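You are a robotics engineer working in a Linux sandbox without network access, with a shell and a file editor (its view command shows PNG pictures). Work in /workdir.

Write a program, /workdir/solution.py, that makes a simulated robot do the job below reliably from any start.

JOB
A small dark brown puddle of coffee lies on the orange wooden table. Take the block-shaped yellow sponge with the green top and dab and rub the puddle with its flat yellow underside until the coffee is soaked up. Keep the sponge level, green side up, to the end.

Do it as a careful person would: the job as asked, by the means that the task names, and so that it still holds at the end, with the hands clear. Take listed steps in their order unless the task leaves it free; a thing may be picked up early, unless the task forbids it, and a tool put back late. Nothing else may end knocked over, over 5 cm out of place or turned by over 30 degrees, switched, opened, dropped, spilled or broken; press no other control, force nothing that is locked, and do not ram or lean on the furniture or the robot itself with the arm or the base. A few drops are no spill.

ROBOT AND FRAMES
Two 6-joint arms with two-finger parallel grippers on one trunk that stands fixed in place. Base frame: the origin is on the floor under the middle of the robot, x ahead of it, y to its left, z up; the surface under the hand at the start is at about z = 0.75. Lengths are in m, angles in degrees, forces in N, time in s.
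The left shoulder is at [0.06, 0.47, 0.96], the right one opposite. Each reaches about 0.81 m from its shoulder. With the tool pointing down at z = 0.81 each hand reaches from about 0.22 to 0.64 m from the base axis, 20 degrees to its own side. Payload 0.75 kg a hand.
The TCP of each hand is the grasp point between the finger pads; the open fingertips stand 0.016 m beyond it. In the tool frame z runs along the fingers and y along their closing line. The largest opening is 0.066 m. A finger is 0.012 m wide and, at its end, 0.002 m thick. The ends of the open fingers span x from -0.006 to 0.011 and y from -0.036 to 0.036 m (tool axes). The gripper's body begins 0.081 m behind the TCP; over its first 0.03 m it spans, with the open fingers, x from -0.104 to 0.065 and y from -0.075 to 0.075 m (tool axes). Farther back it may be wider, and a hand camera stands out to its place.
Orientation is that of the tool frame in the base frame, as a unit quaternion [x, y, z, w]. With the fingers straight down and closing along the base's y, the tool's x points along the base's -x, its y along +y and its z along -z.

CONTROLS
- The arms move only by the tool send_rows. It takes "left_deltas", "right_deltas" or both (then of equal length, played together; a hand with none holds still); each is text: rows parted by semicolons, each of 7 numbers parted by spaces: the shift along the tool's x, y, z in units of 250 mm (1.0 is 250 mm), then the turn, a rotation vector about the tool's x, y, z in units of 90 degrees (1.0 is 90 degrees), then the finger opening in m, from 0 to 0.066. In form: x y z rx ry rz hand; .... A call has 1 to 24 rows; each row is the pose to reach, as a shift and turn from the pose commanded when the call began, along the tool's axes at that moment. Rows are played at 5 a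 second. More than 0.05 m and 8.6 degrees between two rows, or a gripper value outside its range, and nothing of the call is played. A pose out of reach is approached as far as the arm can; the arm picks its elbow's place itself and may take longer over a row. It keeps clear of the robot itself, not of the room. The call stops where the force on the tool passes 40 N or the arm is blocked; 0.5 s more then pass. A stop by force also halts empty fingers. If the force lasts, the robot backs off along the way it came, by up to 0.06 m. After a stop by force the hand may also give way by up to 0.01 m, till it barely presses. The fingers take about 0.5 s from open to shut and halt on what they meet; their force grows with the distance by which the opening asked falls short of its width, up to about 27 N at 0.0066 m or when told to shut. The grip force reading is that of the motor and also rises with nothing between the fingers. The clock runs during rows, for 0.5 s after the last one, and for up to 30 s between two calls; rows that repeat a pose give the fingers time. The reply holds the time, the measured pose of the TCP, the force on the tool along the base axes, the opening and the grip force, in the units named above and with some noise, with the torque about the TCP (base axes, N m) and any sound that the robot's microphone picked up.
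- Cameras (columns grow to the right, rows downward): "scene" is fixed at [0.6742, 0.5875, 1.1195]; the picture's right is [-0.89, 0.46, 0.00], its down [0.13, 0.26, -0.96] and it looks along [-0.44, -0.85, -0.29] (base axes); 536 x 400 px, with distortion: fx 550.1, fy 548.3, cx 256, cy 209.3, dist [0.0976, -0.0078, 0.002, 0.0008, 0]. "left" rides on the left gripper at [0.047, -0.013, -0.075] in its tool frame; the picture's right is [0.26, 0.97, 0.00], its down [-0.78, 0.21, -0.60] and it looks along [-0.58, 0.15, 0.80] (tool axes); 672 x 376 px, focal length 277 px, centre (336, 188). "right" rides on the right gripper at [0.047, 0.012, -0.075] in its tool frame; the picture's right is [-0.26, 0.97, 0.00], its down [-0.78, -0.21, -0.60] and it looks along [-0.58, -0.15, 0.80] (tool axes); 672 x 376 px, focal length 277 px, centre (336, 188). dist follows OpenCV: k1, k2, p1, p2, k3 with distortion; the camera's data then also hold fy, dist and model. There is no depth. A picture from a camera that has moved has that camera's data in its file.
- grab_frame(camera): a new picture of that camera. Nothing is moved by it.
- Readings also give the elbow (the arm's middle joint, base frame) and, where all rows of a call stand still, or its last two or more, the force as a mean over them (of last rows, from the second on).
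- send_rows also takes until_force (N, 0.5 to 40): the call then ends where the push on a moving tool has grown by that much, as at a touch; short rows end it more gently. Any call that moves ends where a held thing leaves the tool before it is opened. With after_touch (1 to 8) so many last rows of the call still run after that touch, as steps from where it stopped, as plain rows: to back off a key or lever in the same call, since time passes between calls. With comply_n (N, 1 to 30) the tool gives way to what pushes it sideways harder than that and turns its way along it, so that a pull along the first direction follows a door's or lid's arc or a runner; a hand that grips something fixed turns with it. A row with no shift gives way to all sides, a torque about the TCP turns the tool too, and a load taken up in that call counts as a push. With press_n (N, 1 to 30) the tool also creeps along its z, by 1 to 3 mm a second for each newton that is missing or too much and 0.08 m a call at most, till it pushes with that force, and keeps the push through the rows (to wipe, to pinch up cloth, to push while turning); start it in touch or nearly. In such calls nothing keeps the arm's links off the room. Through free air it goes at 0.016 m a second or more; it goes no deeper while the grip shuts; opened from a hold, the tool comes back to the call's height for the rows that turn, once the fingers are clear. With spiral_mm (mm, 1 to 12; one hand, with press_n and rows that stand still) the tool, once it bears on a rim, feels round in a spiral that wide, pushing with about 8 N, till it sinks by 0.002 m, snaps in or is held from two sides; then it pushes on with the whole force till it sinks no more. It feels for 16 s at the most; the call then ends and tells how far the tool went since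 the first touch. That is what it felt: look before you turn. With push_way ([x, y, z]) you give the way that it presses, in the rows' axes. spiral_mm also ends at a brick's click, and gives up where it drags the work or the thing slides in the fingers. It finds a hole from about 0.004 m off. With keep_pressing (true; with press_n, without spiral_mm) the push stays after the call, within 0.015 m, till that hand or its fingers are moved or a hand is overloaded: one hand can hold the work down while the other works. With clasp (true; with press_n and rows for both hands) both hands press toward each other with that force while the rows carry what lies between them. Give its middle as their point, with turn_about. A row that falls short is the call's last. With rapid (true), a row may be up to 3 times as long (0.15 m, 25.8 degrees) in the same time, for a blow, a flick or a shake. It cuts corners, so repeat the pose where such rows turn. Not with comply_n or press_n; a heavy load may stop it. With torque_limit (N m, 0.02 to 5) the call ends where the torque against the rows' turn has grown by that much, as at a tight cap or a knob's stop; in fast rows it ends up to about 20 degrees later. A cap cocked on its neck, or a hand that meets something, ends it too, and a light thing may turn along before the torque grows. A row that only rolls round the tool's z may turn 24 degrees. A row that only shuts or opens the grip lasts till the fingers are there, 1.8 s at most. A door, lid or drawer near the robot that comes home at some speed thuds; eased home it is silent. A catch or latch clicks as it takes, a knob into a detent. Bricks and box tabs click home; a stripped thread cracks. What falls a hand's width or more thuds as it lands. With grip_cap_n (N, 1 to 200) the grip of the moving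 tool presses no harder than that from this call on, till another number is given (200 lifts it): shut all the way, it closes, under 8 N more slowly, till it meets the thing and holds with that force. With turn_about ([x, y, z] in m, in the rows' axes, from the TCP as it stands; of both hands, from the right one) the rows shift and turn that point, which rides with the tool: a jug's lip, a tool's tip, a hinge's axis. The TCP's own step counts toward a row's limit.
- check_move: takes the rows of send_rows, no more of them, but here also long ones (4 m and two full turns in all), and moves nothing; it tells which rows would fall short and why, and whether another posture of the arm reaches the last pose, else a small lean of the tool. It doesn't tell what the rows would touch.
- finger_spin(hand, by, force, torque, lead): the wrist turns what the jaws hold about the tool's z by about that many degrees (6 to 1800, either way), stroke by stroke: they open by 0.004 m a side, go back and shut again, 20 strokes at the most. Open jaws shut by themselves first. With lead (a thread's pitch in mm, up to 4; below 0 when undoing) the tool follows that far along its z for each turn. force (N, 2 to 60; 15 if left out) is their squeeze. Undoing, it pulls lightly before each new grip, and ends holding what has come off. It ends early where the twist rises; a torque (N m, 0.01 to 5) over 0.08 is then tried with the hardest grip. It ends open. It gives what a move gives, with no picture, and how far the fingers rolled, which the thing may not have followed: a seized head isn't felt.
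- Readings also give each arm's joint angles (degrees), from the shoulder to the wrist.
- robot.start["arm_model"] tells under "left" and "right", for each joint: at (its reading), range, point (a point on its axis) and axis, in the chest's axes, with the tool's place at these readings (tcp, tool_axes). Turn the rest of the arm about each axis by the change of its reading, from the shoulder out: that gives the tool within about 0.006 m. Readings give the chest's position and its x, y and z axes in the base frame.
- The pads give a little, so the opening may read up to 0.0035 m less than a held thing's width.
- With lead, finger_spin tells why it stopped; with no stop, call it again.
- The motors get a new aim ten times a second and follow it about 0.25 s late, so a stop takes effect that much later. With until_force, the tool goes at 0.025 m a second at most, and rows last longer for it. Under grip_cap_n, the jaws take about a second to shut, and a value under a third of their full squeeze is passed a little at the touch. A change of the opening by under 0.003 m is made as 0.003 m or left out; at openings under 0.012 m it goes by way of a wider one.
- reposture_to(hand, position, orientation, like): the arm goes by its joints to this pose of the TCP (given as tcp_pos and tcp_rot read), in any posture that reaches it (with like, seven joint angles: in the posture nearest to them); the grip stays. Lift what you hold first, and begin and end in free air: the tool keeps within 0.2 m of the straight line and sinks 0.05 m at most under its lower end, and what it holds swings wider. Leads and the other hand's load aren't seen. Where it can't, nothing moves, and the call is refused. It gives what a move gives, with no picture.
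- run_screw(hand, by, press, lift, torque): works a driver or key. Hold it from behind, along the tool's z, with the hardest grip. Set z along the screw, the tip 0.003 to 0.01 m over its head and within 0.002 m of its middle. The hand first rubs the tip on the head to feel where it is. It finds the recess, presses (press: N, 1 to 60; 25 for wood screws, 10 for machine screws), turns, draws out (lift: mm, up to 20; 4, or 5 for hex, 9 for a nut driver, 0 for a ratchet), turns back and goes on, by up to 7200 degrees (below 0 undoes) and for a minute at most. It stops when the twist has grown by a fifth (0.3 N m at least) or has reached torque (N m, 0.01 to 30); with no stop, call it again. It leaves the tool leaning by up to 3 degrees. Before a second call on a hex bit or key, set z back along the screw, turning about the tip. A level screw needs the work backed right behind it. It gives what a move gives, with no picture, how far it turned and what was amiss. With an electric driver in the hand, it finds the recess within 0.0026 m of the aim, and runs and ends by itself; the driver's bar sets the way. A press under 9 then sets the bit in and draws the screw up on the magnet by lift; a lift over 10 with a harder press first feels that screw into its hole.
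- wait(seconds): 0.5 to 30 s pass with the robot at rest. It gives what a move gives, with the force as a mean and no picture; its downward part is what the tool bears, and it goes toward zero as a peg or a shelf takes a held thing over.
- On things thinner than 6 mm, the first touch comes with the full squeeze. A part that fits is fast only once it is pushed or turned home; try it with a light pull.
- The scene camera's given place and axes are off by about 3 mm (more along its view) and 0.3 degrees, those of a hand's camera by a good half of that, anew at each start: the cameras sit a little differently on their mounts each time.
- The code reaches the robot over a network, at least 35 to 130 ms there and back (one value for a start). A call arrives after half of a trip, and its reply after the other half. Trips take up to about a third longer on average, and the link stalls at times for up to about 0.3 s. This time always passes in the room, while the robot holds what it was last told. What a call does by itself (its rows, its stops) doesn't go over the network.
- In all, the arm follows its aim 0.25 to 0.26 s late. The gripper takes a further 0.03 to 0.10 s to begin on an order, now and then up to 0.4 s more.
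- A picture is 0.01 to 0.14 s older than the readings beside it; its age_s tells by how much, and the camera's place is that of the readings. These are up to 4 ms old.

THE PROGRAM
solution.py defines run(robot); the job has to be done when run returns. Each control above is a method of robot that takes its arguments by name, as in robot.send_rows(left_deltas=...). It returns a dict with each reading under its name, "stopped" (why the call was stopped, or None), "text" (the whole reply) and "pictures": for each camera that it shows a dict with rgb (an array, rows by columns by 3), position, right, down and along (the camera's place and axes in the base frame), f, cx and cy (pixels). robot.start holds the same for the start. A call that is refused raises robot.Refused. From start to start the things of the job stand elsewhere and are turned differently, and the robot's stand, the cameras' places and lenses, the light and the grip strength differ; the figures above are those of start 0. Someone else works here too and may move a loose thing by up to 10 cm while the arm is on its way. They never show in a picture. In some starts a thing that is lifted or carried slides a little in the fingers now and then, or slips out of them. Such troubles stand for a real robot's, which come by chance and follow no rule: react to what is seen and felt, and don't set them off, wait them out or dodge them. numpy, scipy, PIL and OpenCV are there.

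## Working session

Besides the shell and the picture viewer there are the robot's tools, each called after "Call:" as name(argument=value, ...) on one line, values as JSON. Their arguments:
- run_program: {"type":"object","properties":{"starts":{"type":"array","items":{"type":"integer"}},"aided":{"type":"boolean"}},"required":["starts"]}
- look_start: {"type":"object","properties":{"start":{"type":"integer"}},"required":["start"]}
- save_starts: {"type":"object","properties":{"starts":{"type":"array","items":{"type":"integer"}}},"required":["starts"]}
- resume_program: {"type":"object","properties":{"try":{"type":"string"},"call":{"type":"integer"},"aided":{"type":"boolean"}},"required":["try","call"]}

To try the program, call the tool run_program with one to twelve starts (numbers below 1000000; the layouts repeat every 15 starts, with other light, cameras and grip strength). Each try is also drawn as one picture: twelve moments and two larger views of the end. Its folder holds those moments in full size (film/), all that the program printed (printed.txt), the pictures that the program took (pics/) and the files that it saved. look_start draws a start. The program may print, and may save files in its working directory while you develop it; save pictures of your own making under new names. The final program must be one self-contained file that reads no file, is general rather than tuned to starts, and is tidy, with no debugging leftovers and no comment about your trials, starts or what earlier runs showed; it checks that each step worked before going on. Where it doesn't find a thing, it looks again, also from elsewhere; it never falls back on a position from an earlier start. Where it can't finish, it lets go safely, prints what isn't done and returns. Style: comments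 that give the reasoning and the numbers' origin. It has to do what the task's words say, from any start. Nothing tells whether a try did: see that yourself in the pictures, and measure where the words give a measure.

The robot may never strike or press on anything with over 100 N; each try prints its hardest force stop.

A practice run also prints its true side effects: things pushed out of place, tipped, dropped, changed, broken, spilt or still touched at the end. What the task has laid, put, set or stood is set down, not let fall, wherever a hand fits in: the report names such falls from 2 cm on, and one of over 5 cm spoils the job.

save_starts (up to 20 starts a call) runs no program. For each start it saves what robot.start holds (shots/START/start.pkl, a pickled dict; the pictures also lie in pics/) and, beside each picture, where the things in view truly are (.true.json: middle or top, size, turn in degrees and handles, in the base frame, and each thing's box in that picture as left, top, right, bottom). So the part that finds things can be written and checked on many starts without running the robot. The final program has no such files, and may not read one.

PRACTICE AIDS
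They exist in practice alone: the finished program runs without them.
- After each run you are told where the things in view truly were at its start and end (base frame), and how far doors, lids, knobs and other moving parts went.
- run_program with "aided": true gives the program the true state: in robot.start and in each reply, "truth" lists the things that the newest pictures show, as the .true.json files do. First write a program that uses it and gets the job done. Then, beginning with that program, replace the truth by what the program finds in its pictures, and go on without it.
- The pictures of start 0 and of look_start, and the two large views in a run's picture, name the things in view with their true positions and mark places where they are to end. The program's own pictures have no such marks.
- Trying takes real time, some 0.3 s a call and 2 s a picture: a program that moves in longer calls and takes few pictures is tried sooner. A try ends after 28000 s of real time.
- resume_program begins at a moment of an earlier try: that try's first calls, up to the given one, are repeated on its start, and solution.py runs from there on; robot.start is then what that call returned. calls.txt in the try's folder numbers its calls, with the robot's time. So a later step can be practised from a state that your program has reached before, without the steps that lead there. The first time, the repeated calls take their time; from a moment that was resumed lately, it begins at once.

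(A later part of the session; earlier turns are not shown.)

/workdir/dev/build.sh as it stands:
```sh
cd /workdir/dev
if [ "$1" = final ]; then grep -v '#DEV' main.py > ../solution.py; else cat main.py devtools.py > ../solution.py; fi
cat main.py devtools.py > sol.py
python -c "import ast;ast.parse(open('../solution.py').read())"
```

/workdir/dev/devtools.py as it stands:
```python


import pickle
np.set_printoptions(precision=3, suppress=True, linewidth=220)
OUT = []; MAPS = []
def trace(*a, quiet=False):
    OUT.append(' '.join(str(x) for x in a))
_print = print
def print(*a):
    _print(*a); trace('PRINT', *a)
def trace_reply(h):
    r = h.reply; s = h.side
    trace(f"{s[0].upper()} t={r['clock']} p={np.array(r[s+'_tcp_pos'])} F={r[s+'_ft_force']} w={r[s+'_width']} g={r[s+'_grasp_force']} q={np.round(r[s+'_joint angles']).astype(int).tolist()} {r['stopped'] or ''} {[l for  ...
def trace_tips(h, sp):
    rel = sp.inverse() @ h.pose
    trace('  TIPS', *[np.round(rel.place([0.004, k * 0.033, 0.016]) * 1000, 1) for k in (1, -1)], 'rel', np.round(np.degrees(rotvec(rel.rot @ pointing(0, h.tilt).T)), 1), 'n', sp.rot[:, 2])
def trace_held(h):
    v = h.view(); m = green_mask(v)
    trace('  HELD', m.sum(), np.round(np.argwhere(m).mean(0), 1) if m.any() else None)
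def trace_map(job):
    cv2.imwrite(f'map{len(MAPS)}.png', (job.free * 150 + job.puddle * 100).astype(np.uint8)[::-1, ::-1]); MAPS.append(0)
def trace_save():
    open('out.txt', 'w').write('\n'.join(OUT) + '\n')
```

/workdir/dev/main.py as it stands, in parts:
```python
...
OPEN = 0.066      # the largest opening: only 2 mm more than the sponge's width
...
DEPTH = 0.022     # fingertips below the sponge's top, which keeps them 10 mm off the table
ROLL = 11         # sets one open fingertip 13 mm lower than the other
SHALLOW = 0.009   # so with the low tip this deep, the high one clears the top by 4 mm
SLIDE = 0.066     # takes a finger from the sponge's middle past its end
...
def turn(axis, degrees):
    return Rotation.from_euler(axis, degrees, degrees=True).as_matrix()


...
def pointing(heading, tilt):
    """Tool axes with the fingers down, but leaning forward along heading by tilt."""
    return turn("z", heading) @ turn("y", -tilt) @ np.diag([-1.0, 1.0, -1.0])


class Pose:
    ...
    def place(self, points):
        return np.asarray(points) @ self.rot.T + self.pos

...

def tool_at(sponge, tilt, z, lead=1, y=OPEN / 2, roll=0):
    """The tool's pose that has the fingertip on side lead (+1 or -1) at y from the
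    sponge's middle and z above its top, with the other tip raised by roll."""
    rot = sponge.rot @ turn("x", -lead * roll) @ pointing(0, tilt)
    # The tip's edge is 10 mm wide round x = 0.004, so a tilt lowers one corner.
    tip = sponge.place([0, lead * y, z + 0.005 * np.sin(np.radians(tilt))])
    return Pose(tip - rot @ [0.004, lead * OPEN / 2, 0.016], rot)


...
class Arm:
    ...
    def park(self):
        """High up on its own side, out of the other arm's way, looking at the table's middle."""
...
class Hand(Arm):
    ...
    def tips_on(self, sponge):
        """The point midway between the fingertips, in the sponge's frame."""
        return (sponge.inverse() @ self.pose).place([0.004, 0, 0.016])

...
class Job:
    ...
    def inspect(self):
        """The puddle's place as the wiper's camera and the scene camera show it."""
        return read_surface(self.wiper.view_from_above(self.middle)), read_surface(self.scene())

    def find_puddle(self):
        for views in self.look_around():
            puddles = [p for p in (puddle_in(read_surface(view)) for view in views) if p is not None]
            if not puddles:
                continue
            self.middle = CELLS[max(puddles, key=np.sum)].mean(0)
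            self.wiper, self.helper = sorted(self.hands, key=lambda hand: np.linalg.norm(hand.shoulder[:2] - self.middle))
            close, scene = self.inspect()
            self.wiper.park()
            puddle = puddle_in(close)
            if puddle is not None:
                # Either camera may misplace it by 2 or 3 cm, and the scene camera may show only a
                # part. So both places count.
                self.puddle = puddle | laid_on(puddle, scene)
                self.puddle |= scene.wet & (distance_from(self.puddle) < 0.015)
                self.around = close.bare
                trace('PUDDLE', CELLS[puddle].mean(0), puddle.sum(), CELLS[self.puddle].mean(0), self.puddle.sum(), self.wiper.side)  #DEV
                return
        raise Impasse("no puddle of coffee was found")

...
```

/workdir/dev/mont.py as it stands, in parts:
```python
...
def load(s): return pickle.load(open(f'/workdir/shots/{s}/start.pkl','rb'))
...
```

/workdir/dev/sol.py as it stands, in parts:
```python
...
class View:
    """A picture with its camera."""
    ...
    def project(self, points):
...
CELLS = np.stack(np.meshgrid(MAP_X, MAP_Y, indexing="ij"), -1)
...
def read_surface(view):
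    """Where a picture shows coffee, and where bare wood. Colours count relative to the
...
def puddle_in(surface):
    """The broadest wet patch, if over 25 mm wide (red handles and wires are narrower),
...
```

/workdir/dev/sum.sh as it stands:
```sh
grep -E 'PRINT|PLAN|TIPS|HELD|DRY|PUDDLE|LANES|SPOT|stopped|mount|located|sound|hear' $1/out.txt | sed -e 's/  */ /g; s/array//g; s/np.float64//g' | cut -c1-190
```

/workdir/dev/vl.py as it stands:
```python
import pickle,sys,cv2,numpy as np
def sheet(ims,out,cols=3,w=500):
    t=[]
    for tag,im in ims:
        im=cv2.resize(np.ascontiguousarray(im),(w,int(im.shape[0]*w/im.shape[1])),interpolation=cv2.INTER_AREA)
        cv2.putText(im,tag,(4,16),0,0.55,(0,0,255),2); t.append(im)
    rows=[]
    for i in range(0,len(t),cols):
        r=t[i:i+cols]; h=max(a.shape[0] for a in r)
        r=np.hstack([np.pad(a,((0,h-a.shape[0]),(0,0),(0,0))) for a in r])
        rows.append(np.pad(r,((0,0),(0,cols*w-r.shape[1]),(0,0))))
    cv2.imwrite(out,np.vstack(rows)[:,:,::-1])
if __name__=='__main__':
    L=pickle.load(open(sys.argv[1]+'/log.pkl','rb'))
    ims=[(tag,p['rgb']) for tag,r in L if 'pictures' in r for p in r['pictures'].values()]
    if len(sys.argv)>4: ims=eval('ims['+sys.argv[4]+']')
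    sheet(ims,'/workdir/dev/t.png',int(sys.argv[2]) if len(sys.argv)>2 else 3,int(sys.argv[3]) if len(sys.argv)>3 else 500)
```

```bash
cd /workdir; sh dev/sum.sh runs/011_start0 | grep -v located; grep -v -E 'fit|cand' runs/011_start4/out.txt | awk '/PLAN left/{f=1} f' | sed -e 's/  */ /g' | tr '\n' '~' | sed 's/~ miss/ m/g' | tr '~' '\n' | cut -c1-170 | head -75; ls runs/011_start4/pics | grep png | tr '\n' ' '
```

```text
PUDDLE [0.474 0.093] 1470 [0.474 0.098] 1738 left
LANES [0.537 0.56 0.582] [9, 9, 9] -47.26329714861642 -36.81629639864016
SPOT [ 0.346 -0.044] room 0.094 reach 0.5149163750848453
PLAN right [ 0.531 -0.128 0.782] 68 Grip(heading=(67.71802642620743), tilt=28, reach=(0.49924377447033874)) [ 0.346 -0.044] 119.10569682768548
 mount [-1.115 0.315 1.909] 0.875
 TIPS [-44.7 26.3 46.4] [-45.6 -39.7 45.8] rel [ 0.6 -2.6 -0.8] n [0.021 0.045 0.999]
 TIPS [-2.1 39.8 4.5] [ -1.6 -25. 16.9] rel [-10.8 0.9 0.4] n [0.009 0.034 0.999]
 TIPS [ 0.4 31.7 -6. ] [ -0.7 -34.3 -5.6] rel [-0.3 -0.1 -0.9] n [0.016 0.037 0.999]
 TIPS [ 0.3 31.8 -18. ] [ 0.6 -34.2 -18.1] rel [ 0.1 -0.1 0.2] n [0.017 0.038 0.999]
 TIPS [ 0.1 32.1 -19.1] [ 0.9 -33.9 -18.4] rel [-0.7 0. 0.7] n [0.018 0.037 0.999]
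 HELD 46012 [108.6 316.5]
 HELD 46375 [107.7 316.7]
 TIPS [ 1.4 33.2 -18.6] [ 1.5 -32.8 -17.7] rel [-0.8 -0.7 0. ] n [0.003 0.046 0.999]
 TIPS [-59.4 35.4 -10.6] [-61.2 -30.6 -10.4] rel [-0.2 0. -1.6] n [0.007 0.046 0.999]
LANES [0.537 0.56 0.582] [9, 9, 9] -47.26329714861642 -36.81629639864016
SPOT [ 0.396 -0.034] room 0.1022154587134451 reach 0.5147363611935436
PLAN left [ 0.359 -0.048 0.782] -59 Grip(heading=(-59.488135360269055), tilt=25, reach=(0.5074020832903412)) [ 0.396 -0.034] None
 mount [-1.286 -1.199 3.373] 1.0
 TIPS [-47.1 43.6 40.2] [-44.9 -22.4 40.3] rel [-0.1 1.1 1.9] n [-0.015 0.005 1. ]
 TIPS [ 2.5 27.5 20.4] [ 2.1 -37.3 7.9] rel [10.9 -0.3 -0.3] n [-0.014 0.002 1. ]
 TIPS [-1.4 33.5 -4.8] [ 1.3 -32.5 -5. ] rel [0.2 0.4 2.3] n [-0.017 0.007 1. ]
 TIPS [ 2.6 33.1 -18.5] [ 3. -32.9 -18.7] rel [ 0.1 -0.2 0.3] n [-0.015 0.009 1. ]
 HELD 52153 [104.1 365.7]
 HELD 52330 [104.4 367.2]
 HELD 51456 [106. 365.2]
 HELD 51362 [105.1 365.3]
 HELD 51543 [105. 366.5]
 HELD 51464 [104.7 366.1]
 HELD 51571 [105. 366.4]
 HELD 50893 [103.7 365.7]
 TIPS [ 3.5 32.6 -17.8] [ 3.8 -33.4 -17.7] rel [-0.1 -0.9 0.3] n [-0.015 0.007 1. ]
 TIPS [-65.1 34.9 -13.4] [-65.2 -31.1 -13.1] rel [-0.2 -0.4 -0. ] n [-0.016 0.005 1. ]
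DRY? wet cells 0 seen 1.0
PRINT The coffee is soaked up; the sponge lies level and the hands are clear.
PLAN left [ 0.353 -0.059 0.782] 120 Grip(heading=np.float64(300.25970803077433), tilt=25, reach=np.float64(0.5136783820168093)) [ 0.388 -0.038] None
L t=55.5 p=[ 0.331 -0.015 0.832] F=[-7.4, 16.7, 2.7] w=0.066 g=0.1 q=[61, 35, 0, 87, -2, 35, 3]  m [-2.654 -2.622 13.804] [-1.385 -0.322 -0.577]
 mount [-1.92 1.486 3.139] 1.0
 located (array([ 0.354, -0.053, 0.784]), np.float64(-59.3)) share 0.93
 TIPS [-41.5 32.9 31.8] [-41.4 -33.1 29.8] rel [1.7 1.2 0.1] n [0.02 0.01 1. ]
L t=56.8 p=[ 0.36 -0.046 0.825] F=[-12.7, 17.4, 3.3] w=0.066 g=0.0 q=[56, 43, 0, 74, 20, 40, -14]  m [0.684 0.304 3.993] [-0.281 -0.27 0.302]
L t=57.8 p=[ 0.36 -0.046 0.819] F=[2.7, -4.4, 4.7] w=0.066 g=0.0 q=[56, 43, 0, 75, 21, 39, -15]  m [ 0.483 0.106 -0.005] [ 0.088 -0.104 0.167]
L t=58.8 p=[ 0.36 -0.044 0.81 ] F=[-4.6, 5.6, 5.7] w=0.066 g=0.1 q=[56, 44, 0, 75, 21, 39, -15]  m [-0.037 -1.352 2.197] [-0.273 -0.331 0.053]
 located (array([ 0.355, -0.053, 0.785]), np.float64(-59.2)) share 0.57
 TIPS [-2.2 37.2 3.5] [ -2.2 -27.5 16.5] rel [-11.3 0.6 -0.1] n [0.017 0.011 1. ]
L t=59.9 p=[ 0.362 -0.046 0.807] F=[-3.1, 2.4, 4.7] w=0.066 g=0.1 q=[56, 44, 0, 75, 21, 37, -16]  m [-0.958 0.246 -1.818] [0.095 0.329 0.247]
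L t=60.9 p=[ 0.362 -0.045 0.799] F=[2.7, -4.0, 5.5] w=0.066 g=0.1 q=[56, 45, 0, 75, 22, 36, -16]  m [-0.657 -0.319 0.583] [-0.008 0.034 -0.107]
L t=63.7 p=[ 0.355 -0.049 0.799] F=[12.1, -15.1, -7.4] w=0.066 g=0.1 q=[56, 45, 0, 75, 21, 36, -14]  m [-1.786 -1.827 1.162] [-0.141 -0.133 -0.598]
L t=64.7 p=[ 0.351 -0.051 0.797] F=[4.3, -4.1, -5.8] w=0.066 g=0.0 q=[58, 45, 0, 75, 14, 35, -9]  m [-0.003 -0.768 0.709] [-0.14 -0.089 0.141]
L t=65.7 p=[ 0.349 -0.054 0.796] F=[-1.2, 4.7, -1.1] w=0.066 g=0.2 q=[60, 45, 0, 75, 7, 34, -3]  m [-0.613 -0.146 -0.329] [-0.007 0.086 -0.133]
L t=66.7 p=[ 0.346 -0.055 0.796] F=[-7.1, 15.5, 4.4] w=0.066 g=0.1 q=[61, 45, 0, 75, 0, 34, 2]  m [-1.012 -0.057 -1.544] [0.128 0.105 0.014]
 located (array([ 0.348, -0.057, 0.784]), np.float64(-59.4)) share 0.56
 TIPS [ 0.9 31.7 -4.6] [ 1. -34.3 -4.5] rel [-0. 0.1 0.1] n [0.014 0.014 1. ]
L t=68.4 p=[ 0.347 -0.055 0.788] F=[3.1, -4.0, 4.4] w=0.066 g=0.3 q=[61, 46, 0, 76, 0, 33, 2]  m [-0.639 -0.317 -2.024] [0.238 0.487 0.1 ]
L t=69.6 p=[ 0.347 -0.056 0.781] F=[-8.0, 18.7, 5.6] w=0.066 g=0.0 q=[61, 47, 0, 75, 0, 32, 2]  m [-0.62 0.102 -0.723] [-0.093 0.132 0.077]
 located (array([ 0.349, -0.058, 0.784]), np.float64(-60.9)) share 0.53
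 TIPS [ -0.5 32.5 -18.8] [ 1.1 -33.4 -19.5] rel [ 0.6 -0.1 1.5] n [0.02 0.016 1. ]
L t=71.3 p=[ 0.347 -0.058 0.782] F=[1.3, -2.3, 0.9] w=0.0454 g=4.8 q=[61, 47, 0, 75, 0, 33, 2] stopped in row 2 (left hand): the held thing left the tool; the commanded p
L t=72.9 p=[ 0.347 -0.058 0.782] F=[1.1, -2.5, 1.4] w=0.0454 g=5.1 q=[61, 47, 0, 75, 0, 33, 2] 
L t=75.1 p=[ 0.343 -0.06 0.821] F=[1.1, -0.8, -9.0] w=0.0452 g=4.7 q=[62, 43, 0, 75, 0, 36, 3]  m [ 3.9 3. -8.8] [0.755 0.143 0.066]
 HELD 47726 [107.2 356. ]
L t=78.0 p=[0.402 0.102 0.817] F=[11.8, -13.6, -7.0] w=0.0452 g=4.8 q=[47, 28, 0, 104, 3, 22, 0]  m [ 4.156 2.226 -4.9 ] [ 0.924 -0.126 0.466]
 HELD 48016 [107.5 355.8]
L t=79.3 p=[0.407 0.105 0.797] F=[-10.2, 9.3, 5.8] w=0.0452 g=5.1 q=[46, 31, 0, 104, 1, 20, 1]  m [-0.544 -0.474 0.8 ] [ 0.017 -0.175 -0.081]
L t=80.5 p=[0.406 0.105 0.788] F=[3.9, -2.9, 5.9] w=0.0452 g=5.0 q=[46, 32, 0, 104, 1, 18, 1]  m [ 0.456 -0.774 0.1 ] [ 0.271 0.082 -0.193]
L t=81.9 p=[0.407 0.104 0.78 ] F=[-10.8, 12.4, 8.0] w=0.0454 g=5.4 q=[46, 33, 0, 104, 1, 18, 1]  m [-0.744 0.926 -2.8 ] [-0.006 -0.164 0.022]
L t=83.1 p=[0.408 0.103 0.78 ] F=[1.5, -0.2, 7.3] w=0.0454 g=5.0 q=[46, 33, 0, 104, 1, 18, 1]  m [-1.544 1.926 -2.6 ] [0.067 0.076 0.147]
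L t=84.9 p=[0.405 0.105 0.798] F=[12.5, -12.2, -9.3] w=0.0452 g=4.9 q=[46, 30, 0, 104, 1, 21, 1]  m [ 1.056 -0.674 -0.3 ] [-0.297 -0.287 -0.002]
 HELD 47485 [107.6 355.6]
L t=86.4 p=[0.379 0.08 0.798] F=[-4.9, 5.5, 4.4] w=0.0452 g=4.4 q=[51, 30, 0, 104, 1, 20, 1]  m [-0.233 0.559 -1.1 ] [ 0.115 -0.01 0.164]
L t=87.6 p=[0.379 0.08 0.785] F=[0.4, 1.5, 5.5] w=0.0452 g=4.8 q=[51, 32, 0, 104, 0, 19, 2]  m [-0.333 -0.241 2.9 ] [-0.338 0.073 0.085]
L t=89.0 p=[0.379 0.079 0.78 ] F=[0.6, -0.9, 7.4] w=0.0456 g=5.4 q=[51, 33, 0, 104, 1, 17, 1]  m [ 0.067 1.459 -2.5 ] [0.184 0.08 0.051]
L t=90.0 p=[0.378 0.079 0.78 ] F=[-2.0, 3.4, 6.5] w=0.0456 g=5.3 q=[51, 33, 0, 104, 1, 17, 1]  m [ 0.167 1.359 -2.4 ] [ 0.138 -0.022 0.062]
L t=91.8 p=[0.38 0.08 0.801] F=[9.8, -11.2, -9.9] w=0.0452 g=5.8 q=[51, 30, 0, 104, 0, 20, 2]  m [-1.133 0.559 -3.5 ] [ 0.346 0.465 -0.471]
 HELD 47140 [106.6 356.3]
L t=93.5 p=[0.431 0.13 0.796] F=[-12.0, 10.5, 3.7] w=0.0452 g=4.8 q=[42, 31, 0, 104, 3, 20, -1]  m [1.072 1.069 1.3 ] [ 0.305 -0.664 0.309]
L t=94.7 p=[0.432 0.131 0.788] F=[5.1, -2.9, 6.6] w=0.0452 g=4.9 q=[42, 32, 0, 104, 0, 19, 1]  m [-0.128 -0.131 0.6 ] [-0.123 -0.032 -0.08 ]
L t=96.1 p=[0.432 0.131 0.779] F=[-3.9, 2.8, 8.7] w=0.0456 g=4.9 q=[42, 33, 0, 104, 0, 18, 1]  m [ 0.072 0.369 -1.7 ] [0.007 0.067 0.077]
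L t=97.1 p=[0.432 0.13 0.779] F=[-8.9, 8.0, 7.2] w=0.0456 g=5.4 q=[42, 33, 0, 104, 1, 17, 1]  m [-0.228 0.869 -1.8 ] [0.15 0.133 0.091]
L t=98.9 p=[0.432 0.131 0.797] F=[-1.9, 1.2, -10.1] w=0.0452 g=5.7 q=[42, 31, 0, 104, 1, 20, 1]  m [0.272 0.469 0.4 ] [-0.224 -0.232 0.045]
 HELD 47389 [107.9 356.8]
L t=100.8 p=[0.37 0.073 0.799] F=[7.7, -6.9, -7.3] w=0.0452 g=4.8 q=[52, 30, 0, 104, 0, 20, 2]  m [-0.887 -1.034 -2.1 ] [0.056 0.443 0.032]
L t=102.2 p=[0.369 0.072 0.787] F=[-8.6, 11.7, 7.1] w=0.0452 g=5.0 q=[52, 32, 0, 104, 0, 18, 2]  m [0.013 0.666 1.5 ] [ 0.121 0.26 -0.083]
L t=103.6 p=[0.369 0.07 0.78 ] F=[-6.4, 6.7, 8.6] w=0.0456 g=5.8 q=[52, 33, 0, 104, 0, 17, 1]  m [-0.587 2.066 -2.8 ] [0.199 0.224 0.041]
L t=109.1 p=[0.423 0.119 0.78 ] F=[1.4, 0.6, -2.1] w=0.0454 g=5.7 q=[44, 33, 0, 104, 2, 18, 0] 
L t=114.5 p=[0.423 0.118 0.781] F=[-3.4, -0.2, 0.8] w=0.0454 g=5.1 q=[44, 33, 0, 104, 2, 18, 0] 
L t=116.1 p=[0.439 0.136 0.781] F=[-3.0, -0.4, -0.1] w=0.0454 g=5.2 q=[41, 33, 0, 104, 2, 18, 0]  m [ 1.37 4.398 -3.5 ] [ 0.579 -0.285 -0.004]
L t=117.7 p=[0.439 0.14 0.797] F=[12.3, -10.9, -8.2] w=0.0452 g=4.8 q=[41, 30, 0, 104, 2, 21, 0]  m [ 1.67 -0.102 0.2 ] [-0.099 -0.782 0.027]
 HELD 47467 [108.1 356.9]
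L t=119.8 p=[0.393 0.044 0.797] F=[-10.0, 14.7, 3.1] w=0.0452 g=4.3 q=[52, 36, 0, 94, -1, 25, 2]  m [-1.823 -0.276 0.8 ] [-0.343 0.326 -0.208]
L t=121.0 p=[0.391 0.043 0.789] F=[1.3, -2.6, 5.6] w=0.0452 g=5.1 q=[52, 37, 0, 94, 1, 24, 1]  m [ 0.577 1.124 -0.4 ] [0.22 0.121 0.325]
L t=122.4 p=[0.392 0.043 0.781] F=[-5.2, 5.8, 7.7] w=0.0454 g=5.6 q=[52, 38, 0, 94, 0, 22, 2]  m [-0.823 0.424 -3.4 ] [ 0.168 0.361 -0.094]
L t=127.8 p=[0.448 0.092 0.782] F=[0.8, -0.5, -1.0] w=0.0454 g=5.1 q=[44, 38, 0, 94, 1, 22, 1] 
L t=133.2 p=[0.45 0.094 0.782] F=[-5.9, 2.3, 0.4] w=0.0454 g=4.9 q=[44, 38, 0, 94, 2, 22, 0] 
L t=134.8 p=[0.467 0.113 0.782] F=[2.6, -3.8, 0.5] w=0.0454 g=5.0 q=[41, 38, 0, 94, 1, 22, 1]  m [ 0.988 3.664 -4.4 ] [0.513 0.268 0.091]
L t=136.4 p=[0.468 0.117 0.798] F=[0.8, -2.5, -10.0] w=0.0452 g=4.4 q=[41, 36, 0, 94, 2, 25, 0]  m [-0.012 -0.236 -0.4 ] [ 0.226 -0.131 0.174]
L t=137.4 p=[0.469 0.116 0.812] F=[-1.8, 2.3, -8.9] w=0.0452 g=5.1 q=[41, 34, 0, 94, 1, 27, 1]  m [-0.912 0.164 0.2 ] [ 0.083 -0.347 -0.079]
L t=140.0 p=[ 0.388 -0.034 0.81 ] F=[-11.8, 19.8, 2.0] w=0.0452 g=4.5 q=[57, 44, 0, 74, -1, 36, 3]  m [-0.968 -3.485 2.2 ] [-0.432 0.479 -0.385]
 HELD 47189 [106.7 355.9]
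L t=141.5 p=[ 0.386 -0.035 0.788] F=[1.2, -3.2, 4.6] w=0.0452 g=5.0 q=[57, 47, 0, 74, 0, 34, 2]  m [1.087 0.688 0.6 ] [-0.388 0.079 0.084]
L t=142.7 p=[ 0.388 -0.035 0.784] F=[2.2, -4.9, 5.8] w=0.0452 g=4.9 q=[57, 47, 0, 75, 1, 33, 1]  m [-0.013 0.288 -2.2 ] [0.276 0.141 0.207]
L t=144.9 p=[ 0.387 -0.035 0.783] F=[1.1, -2.8, 0.1] w=0.066 g=0.0 q=[57, 47, 0, 75, 1, 33, 1] 
 located (array([ 0.389, -0.037, 0.784]), np.float64(-56.7)) share 0.49
 TIPS [ -0.6 32.4 -16.8] [ 0.8 -33.6 -16.7] rel [-0.1 -0.3 1.3] n [0.015 0.017 1. ]
L t=147.1 p=[ 0.376 -0.017 0.787] F=[11.4, -19.1, -7.9] w=0.066 g=0.1 q=[57, 43, 0, 82, 3, 30, -2]  m [-0.562 1.256 -0.675] [ 0.139 -0.098 -0.006]
L t=148.7 p=[0.364 0.003 0.788] F=[11.8, -16.4, -7.8] w=0.066 g=0.1 q=[57, 39, 0, 89, 2, 26, -2]  m [-0.959 -0.828 -2.012] [0.136 0.47 0.201]
L t=150.3 p=[0.351 0.02 0.786] F=[11.1, -15.6, -6.8] w=0.066 g=0.0 q=[57, 36, 0, 96, 3, 23, -2]  m [ 0.244 0.488 -0.749] [ 0.378 0.054 -0.056]
 located (array([ 0.39 , -0.036, 0.785]), np.float64(-55.5)) share 0.75
 TIPS [-64.3 32.2 -14.5] [-65.6 -33.8 -14. ] rel [-0.4 -0.6 -1.1] n [0.014 0.012 1. ]
L t=152.4 p=[0.351 0.021 0.861] F=[0.1, 2.6, -10.0] w=0.066 g=0.1 q=[57, 28, 0, 93, 2, 33, -1]  m [-0.9 -0.5 -0.8] [-0.18 0.035 -0.346]
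000_left.png 000_right.png 000_scene.png 004_scene.png 005_left.png 006_right.png 008_left.png 009_scene.png 011_scene.png 012_left.png 013_right.png 015_right.png 020_right.png 028_right.png 031_right.png 036_right.png 039_right.png 043_right.png 048_right.png 053_right.png 057_scene.png 058_left.png 059_right.png 061_left.png 066_left.png 074_left.png 078_left.png 083_left.png 085_left.png 092_left.png 100_left.png 107_left.png 118_left.png 130_left.png 135_left.png 140_left.png 143_left.png 144_scene.png 146_scene.png 147_left.png 148_right.png 
```

```bash
cd /workdir/dev; cat > chk.py <<'E'
"""Before/after pictures of the puddle's place, top-down, with the contrast raised."""
import sys,glob,json,sol
from sol import *
from vl import sheet
from PIL import Image
def pic(f):
    d=json.load(open(f[:-4]+'.json')); d['rgb']=np.array(Image.open(f).convert('RGB')); return View(d,'scene' not in f)
def top(v,c,half=0.11,res=0.001):
    a=np.arange(half,-half,-res); G=np.stack(np.meshgrid(c[0]+a,c[1]+a,indexing='ij'),-1)
    px=v.project(np.dstack([G,np.full(G.shape[:2],0.75)])).astype(np.float32)
    return cv2.remap(v.rgb,px,None,cv2.INTER_LINEAR)
ims=[]
for run in sys.argv[1:]:
    fs=sorted(glob.glob(run+'/pics/*.png'))
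    fs=[f for f in fs if not f.split('/')[-1].startswith('000')]
    # inspections: a hand picture directly followed by a scene picture, with the camera 0.2-0.3 m up and near the puddle
    pairs=[(a,b) for a,b in zip(fs,fs[1:]) if 'left' in a and 'scene' in b and int(b.split('/')[-1][:3])==int(a.split('/')[-1][:3])+1]
    v0=pic(pairs[0][0]); p=puddle_in(read_surface(v0)); c=CELLS[p].mean(0)
    name=run.rstrip('/').split('start')[-1]
    ims.append((name,top(v0,c).astype(np.uint8)))
    for f in pairs[-1]:
        im=cv2.GaussianBlur(top(pic(f),c),(0,0),1.0); m=np.median(im[im[...,0]>60],0) if (im[...,0]>60).any() else 0
        if 'left' in f: ims.append(('',im.astype(np.uint8)))
        ims.append(('',np.clip(128+(im-m)*4,0,255).astype(np.uint8)))
sheet(ims,'/workdir/dev/t.png',8 if len(sys.argv)>3 else 4,220 if len(sys.argv)>3 else 400)
E
python chk.py ../runs/011_start4 ../runs/011_start0
```

```text
(no output)
```

View /workdir/dev/t.png

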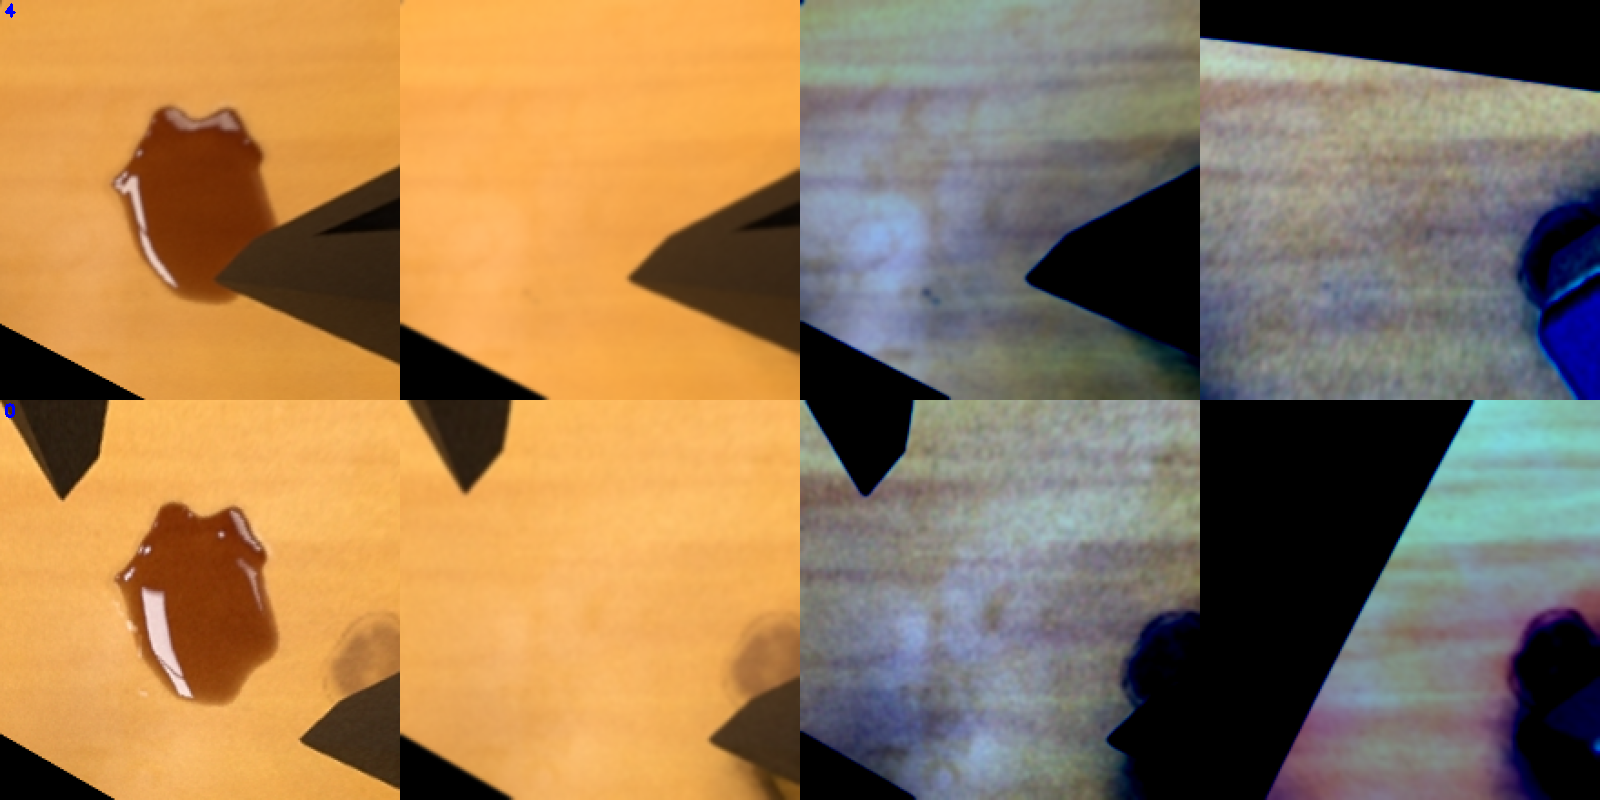

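```bash
cd /workdir/dev; cat > ed.py <<'E'
s=open('/workdir/dev/main.py').read()
def rep(a,b):
    global s
    assert s.count(a)==1,(s.count(a),a)
    s=s.replace(a,b)
def cut(a,b,new):
    global s
    assert s.count(a)==1,(s.count(a),a)
    i=s.index(a); j=s.index(b,i)
    s=s[:i]+new+s[j:]
def done(): open('/workdir/dev/main.py','w').write(s)
E
python - <<'E'
from ed import *
rep('''ROLL = 11         # sets one open fingertip 13 mm lower than the other
SHALLOW = 0.009   # so with the low tip this deep, the high one clears the top by 4 mm''','''ROLL = 13         # sets one open fingertip 15 mm lower than the other
SHALLOW = 0.009   # so with the low tip this deep, the high one clears the top by 6 mm''')
rep('''    rot = sponge.rot @ turn("x", -lead * roll) @ pointing(0, tilt)
    # The tip's edge is 10 mm wide round x = 0.004, so a tilt lowers one corner.
    tip = sponge.place([0, lead * y, z + 0.005 * np.sin(np.radians(tilt))])
    return Pose(tip - rot @ [0.004, lead * OPEN / 2, 0.016], rot)
''','''    rot = sponge.rot @ turn("x", -lead * roll) @ pointing(0, tilt)
    return Pose(sponge.place([0, lead * y, z]) - rot @ fingertip(lead, tilt), rot)
''')
rep('''def tool_at(''','''def fingertip(side, tilt):
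    """The end of an open finger (tool axes; side 0 is midway between the two). Its edge is
    10 mm wide round x = 0.004, so with a tilt it reaches as deep as its rear corner."""
    return np.array([0.004, side * OPEN / 2, 0.016 + 0.005 * np.tan(np.radians(tilt))])


def tool_at(''')
rep('''.place([0.004, 0, 0.016])''','''.place(fingertip(0, self.tilt))''')
cut('''            close, scene = self.inspect()
            self.wiper.park()''','''                # Either camera''','''            # Look from close by, and once more if that wasn't aimed at its middle.
            for _ in range(3):
                close, scene = self.inspect()
                puddle = puddle_in(close)
                if puddle is None or np.linalg.norm(CELLS[puddle].mean(0) - self.middle) < 0.02:
                    break
                self.middle = CELLS[puddle].mean(0)
            self.wiper.park()
            if puddle is not None:
''')
done()
E
sed -i 's/rel.place(\[0.004, k \* 0.033, 0.016\])/rel.place(fingertip(k, h.tilt))/' devtools.py
python - <<'E'
t=open('/workdir/dev/devtools.py').read()
t=t.replace("""{[l for l in r['text'].splitlines() if 'sound' in l or 'hear' in l] or ''}""","""{ {k: v for k, v in r.items() if not k.startswith(('left', 'right', 'chest', 'clock', 'stopped', 'text', 'pictures'))} or ''}""")
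open('/workdir/dev/devtools.py','w').write(t)
E
sh build.sh
```

```text
(no output)
```

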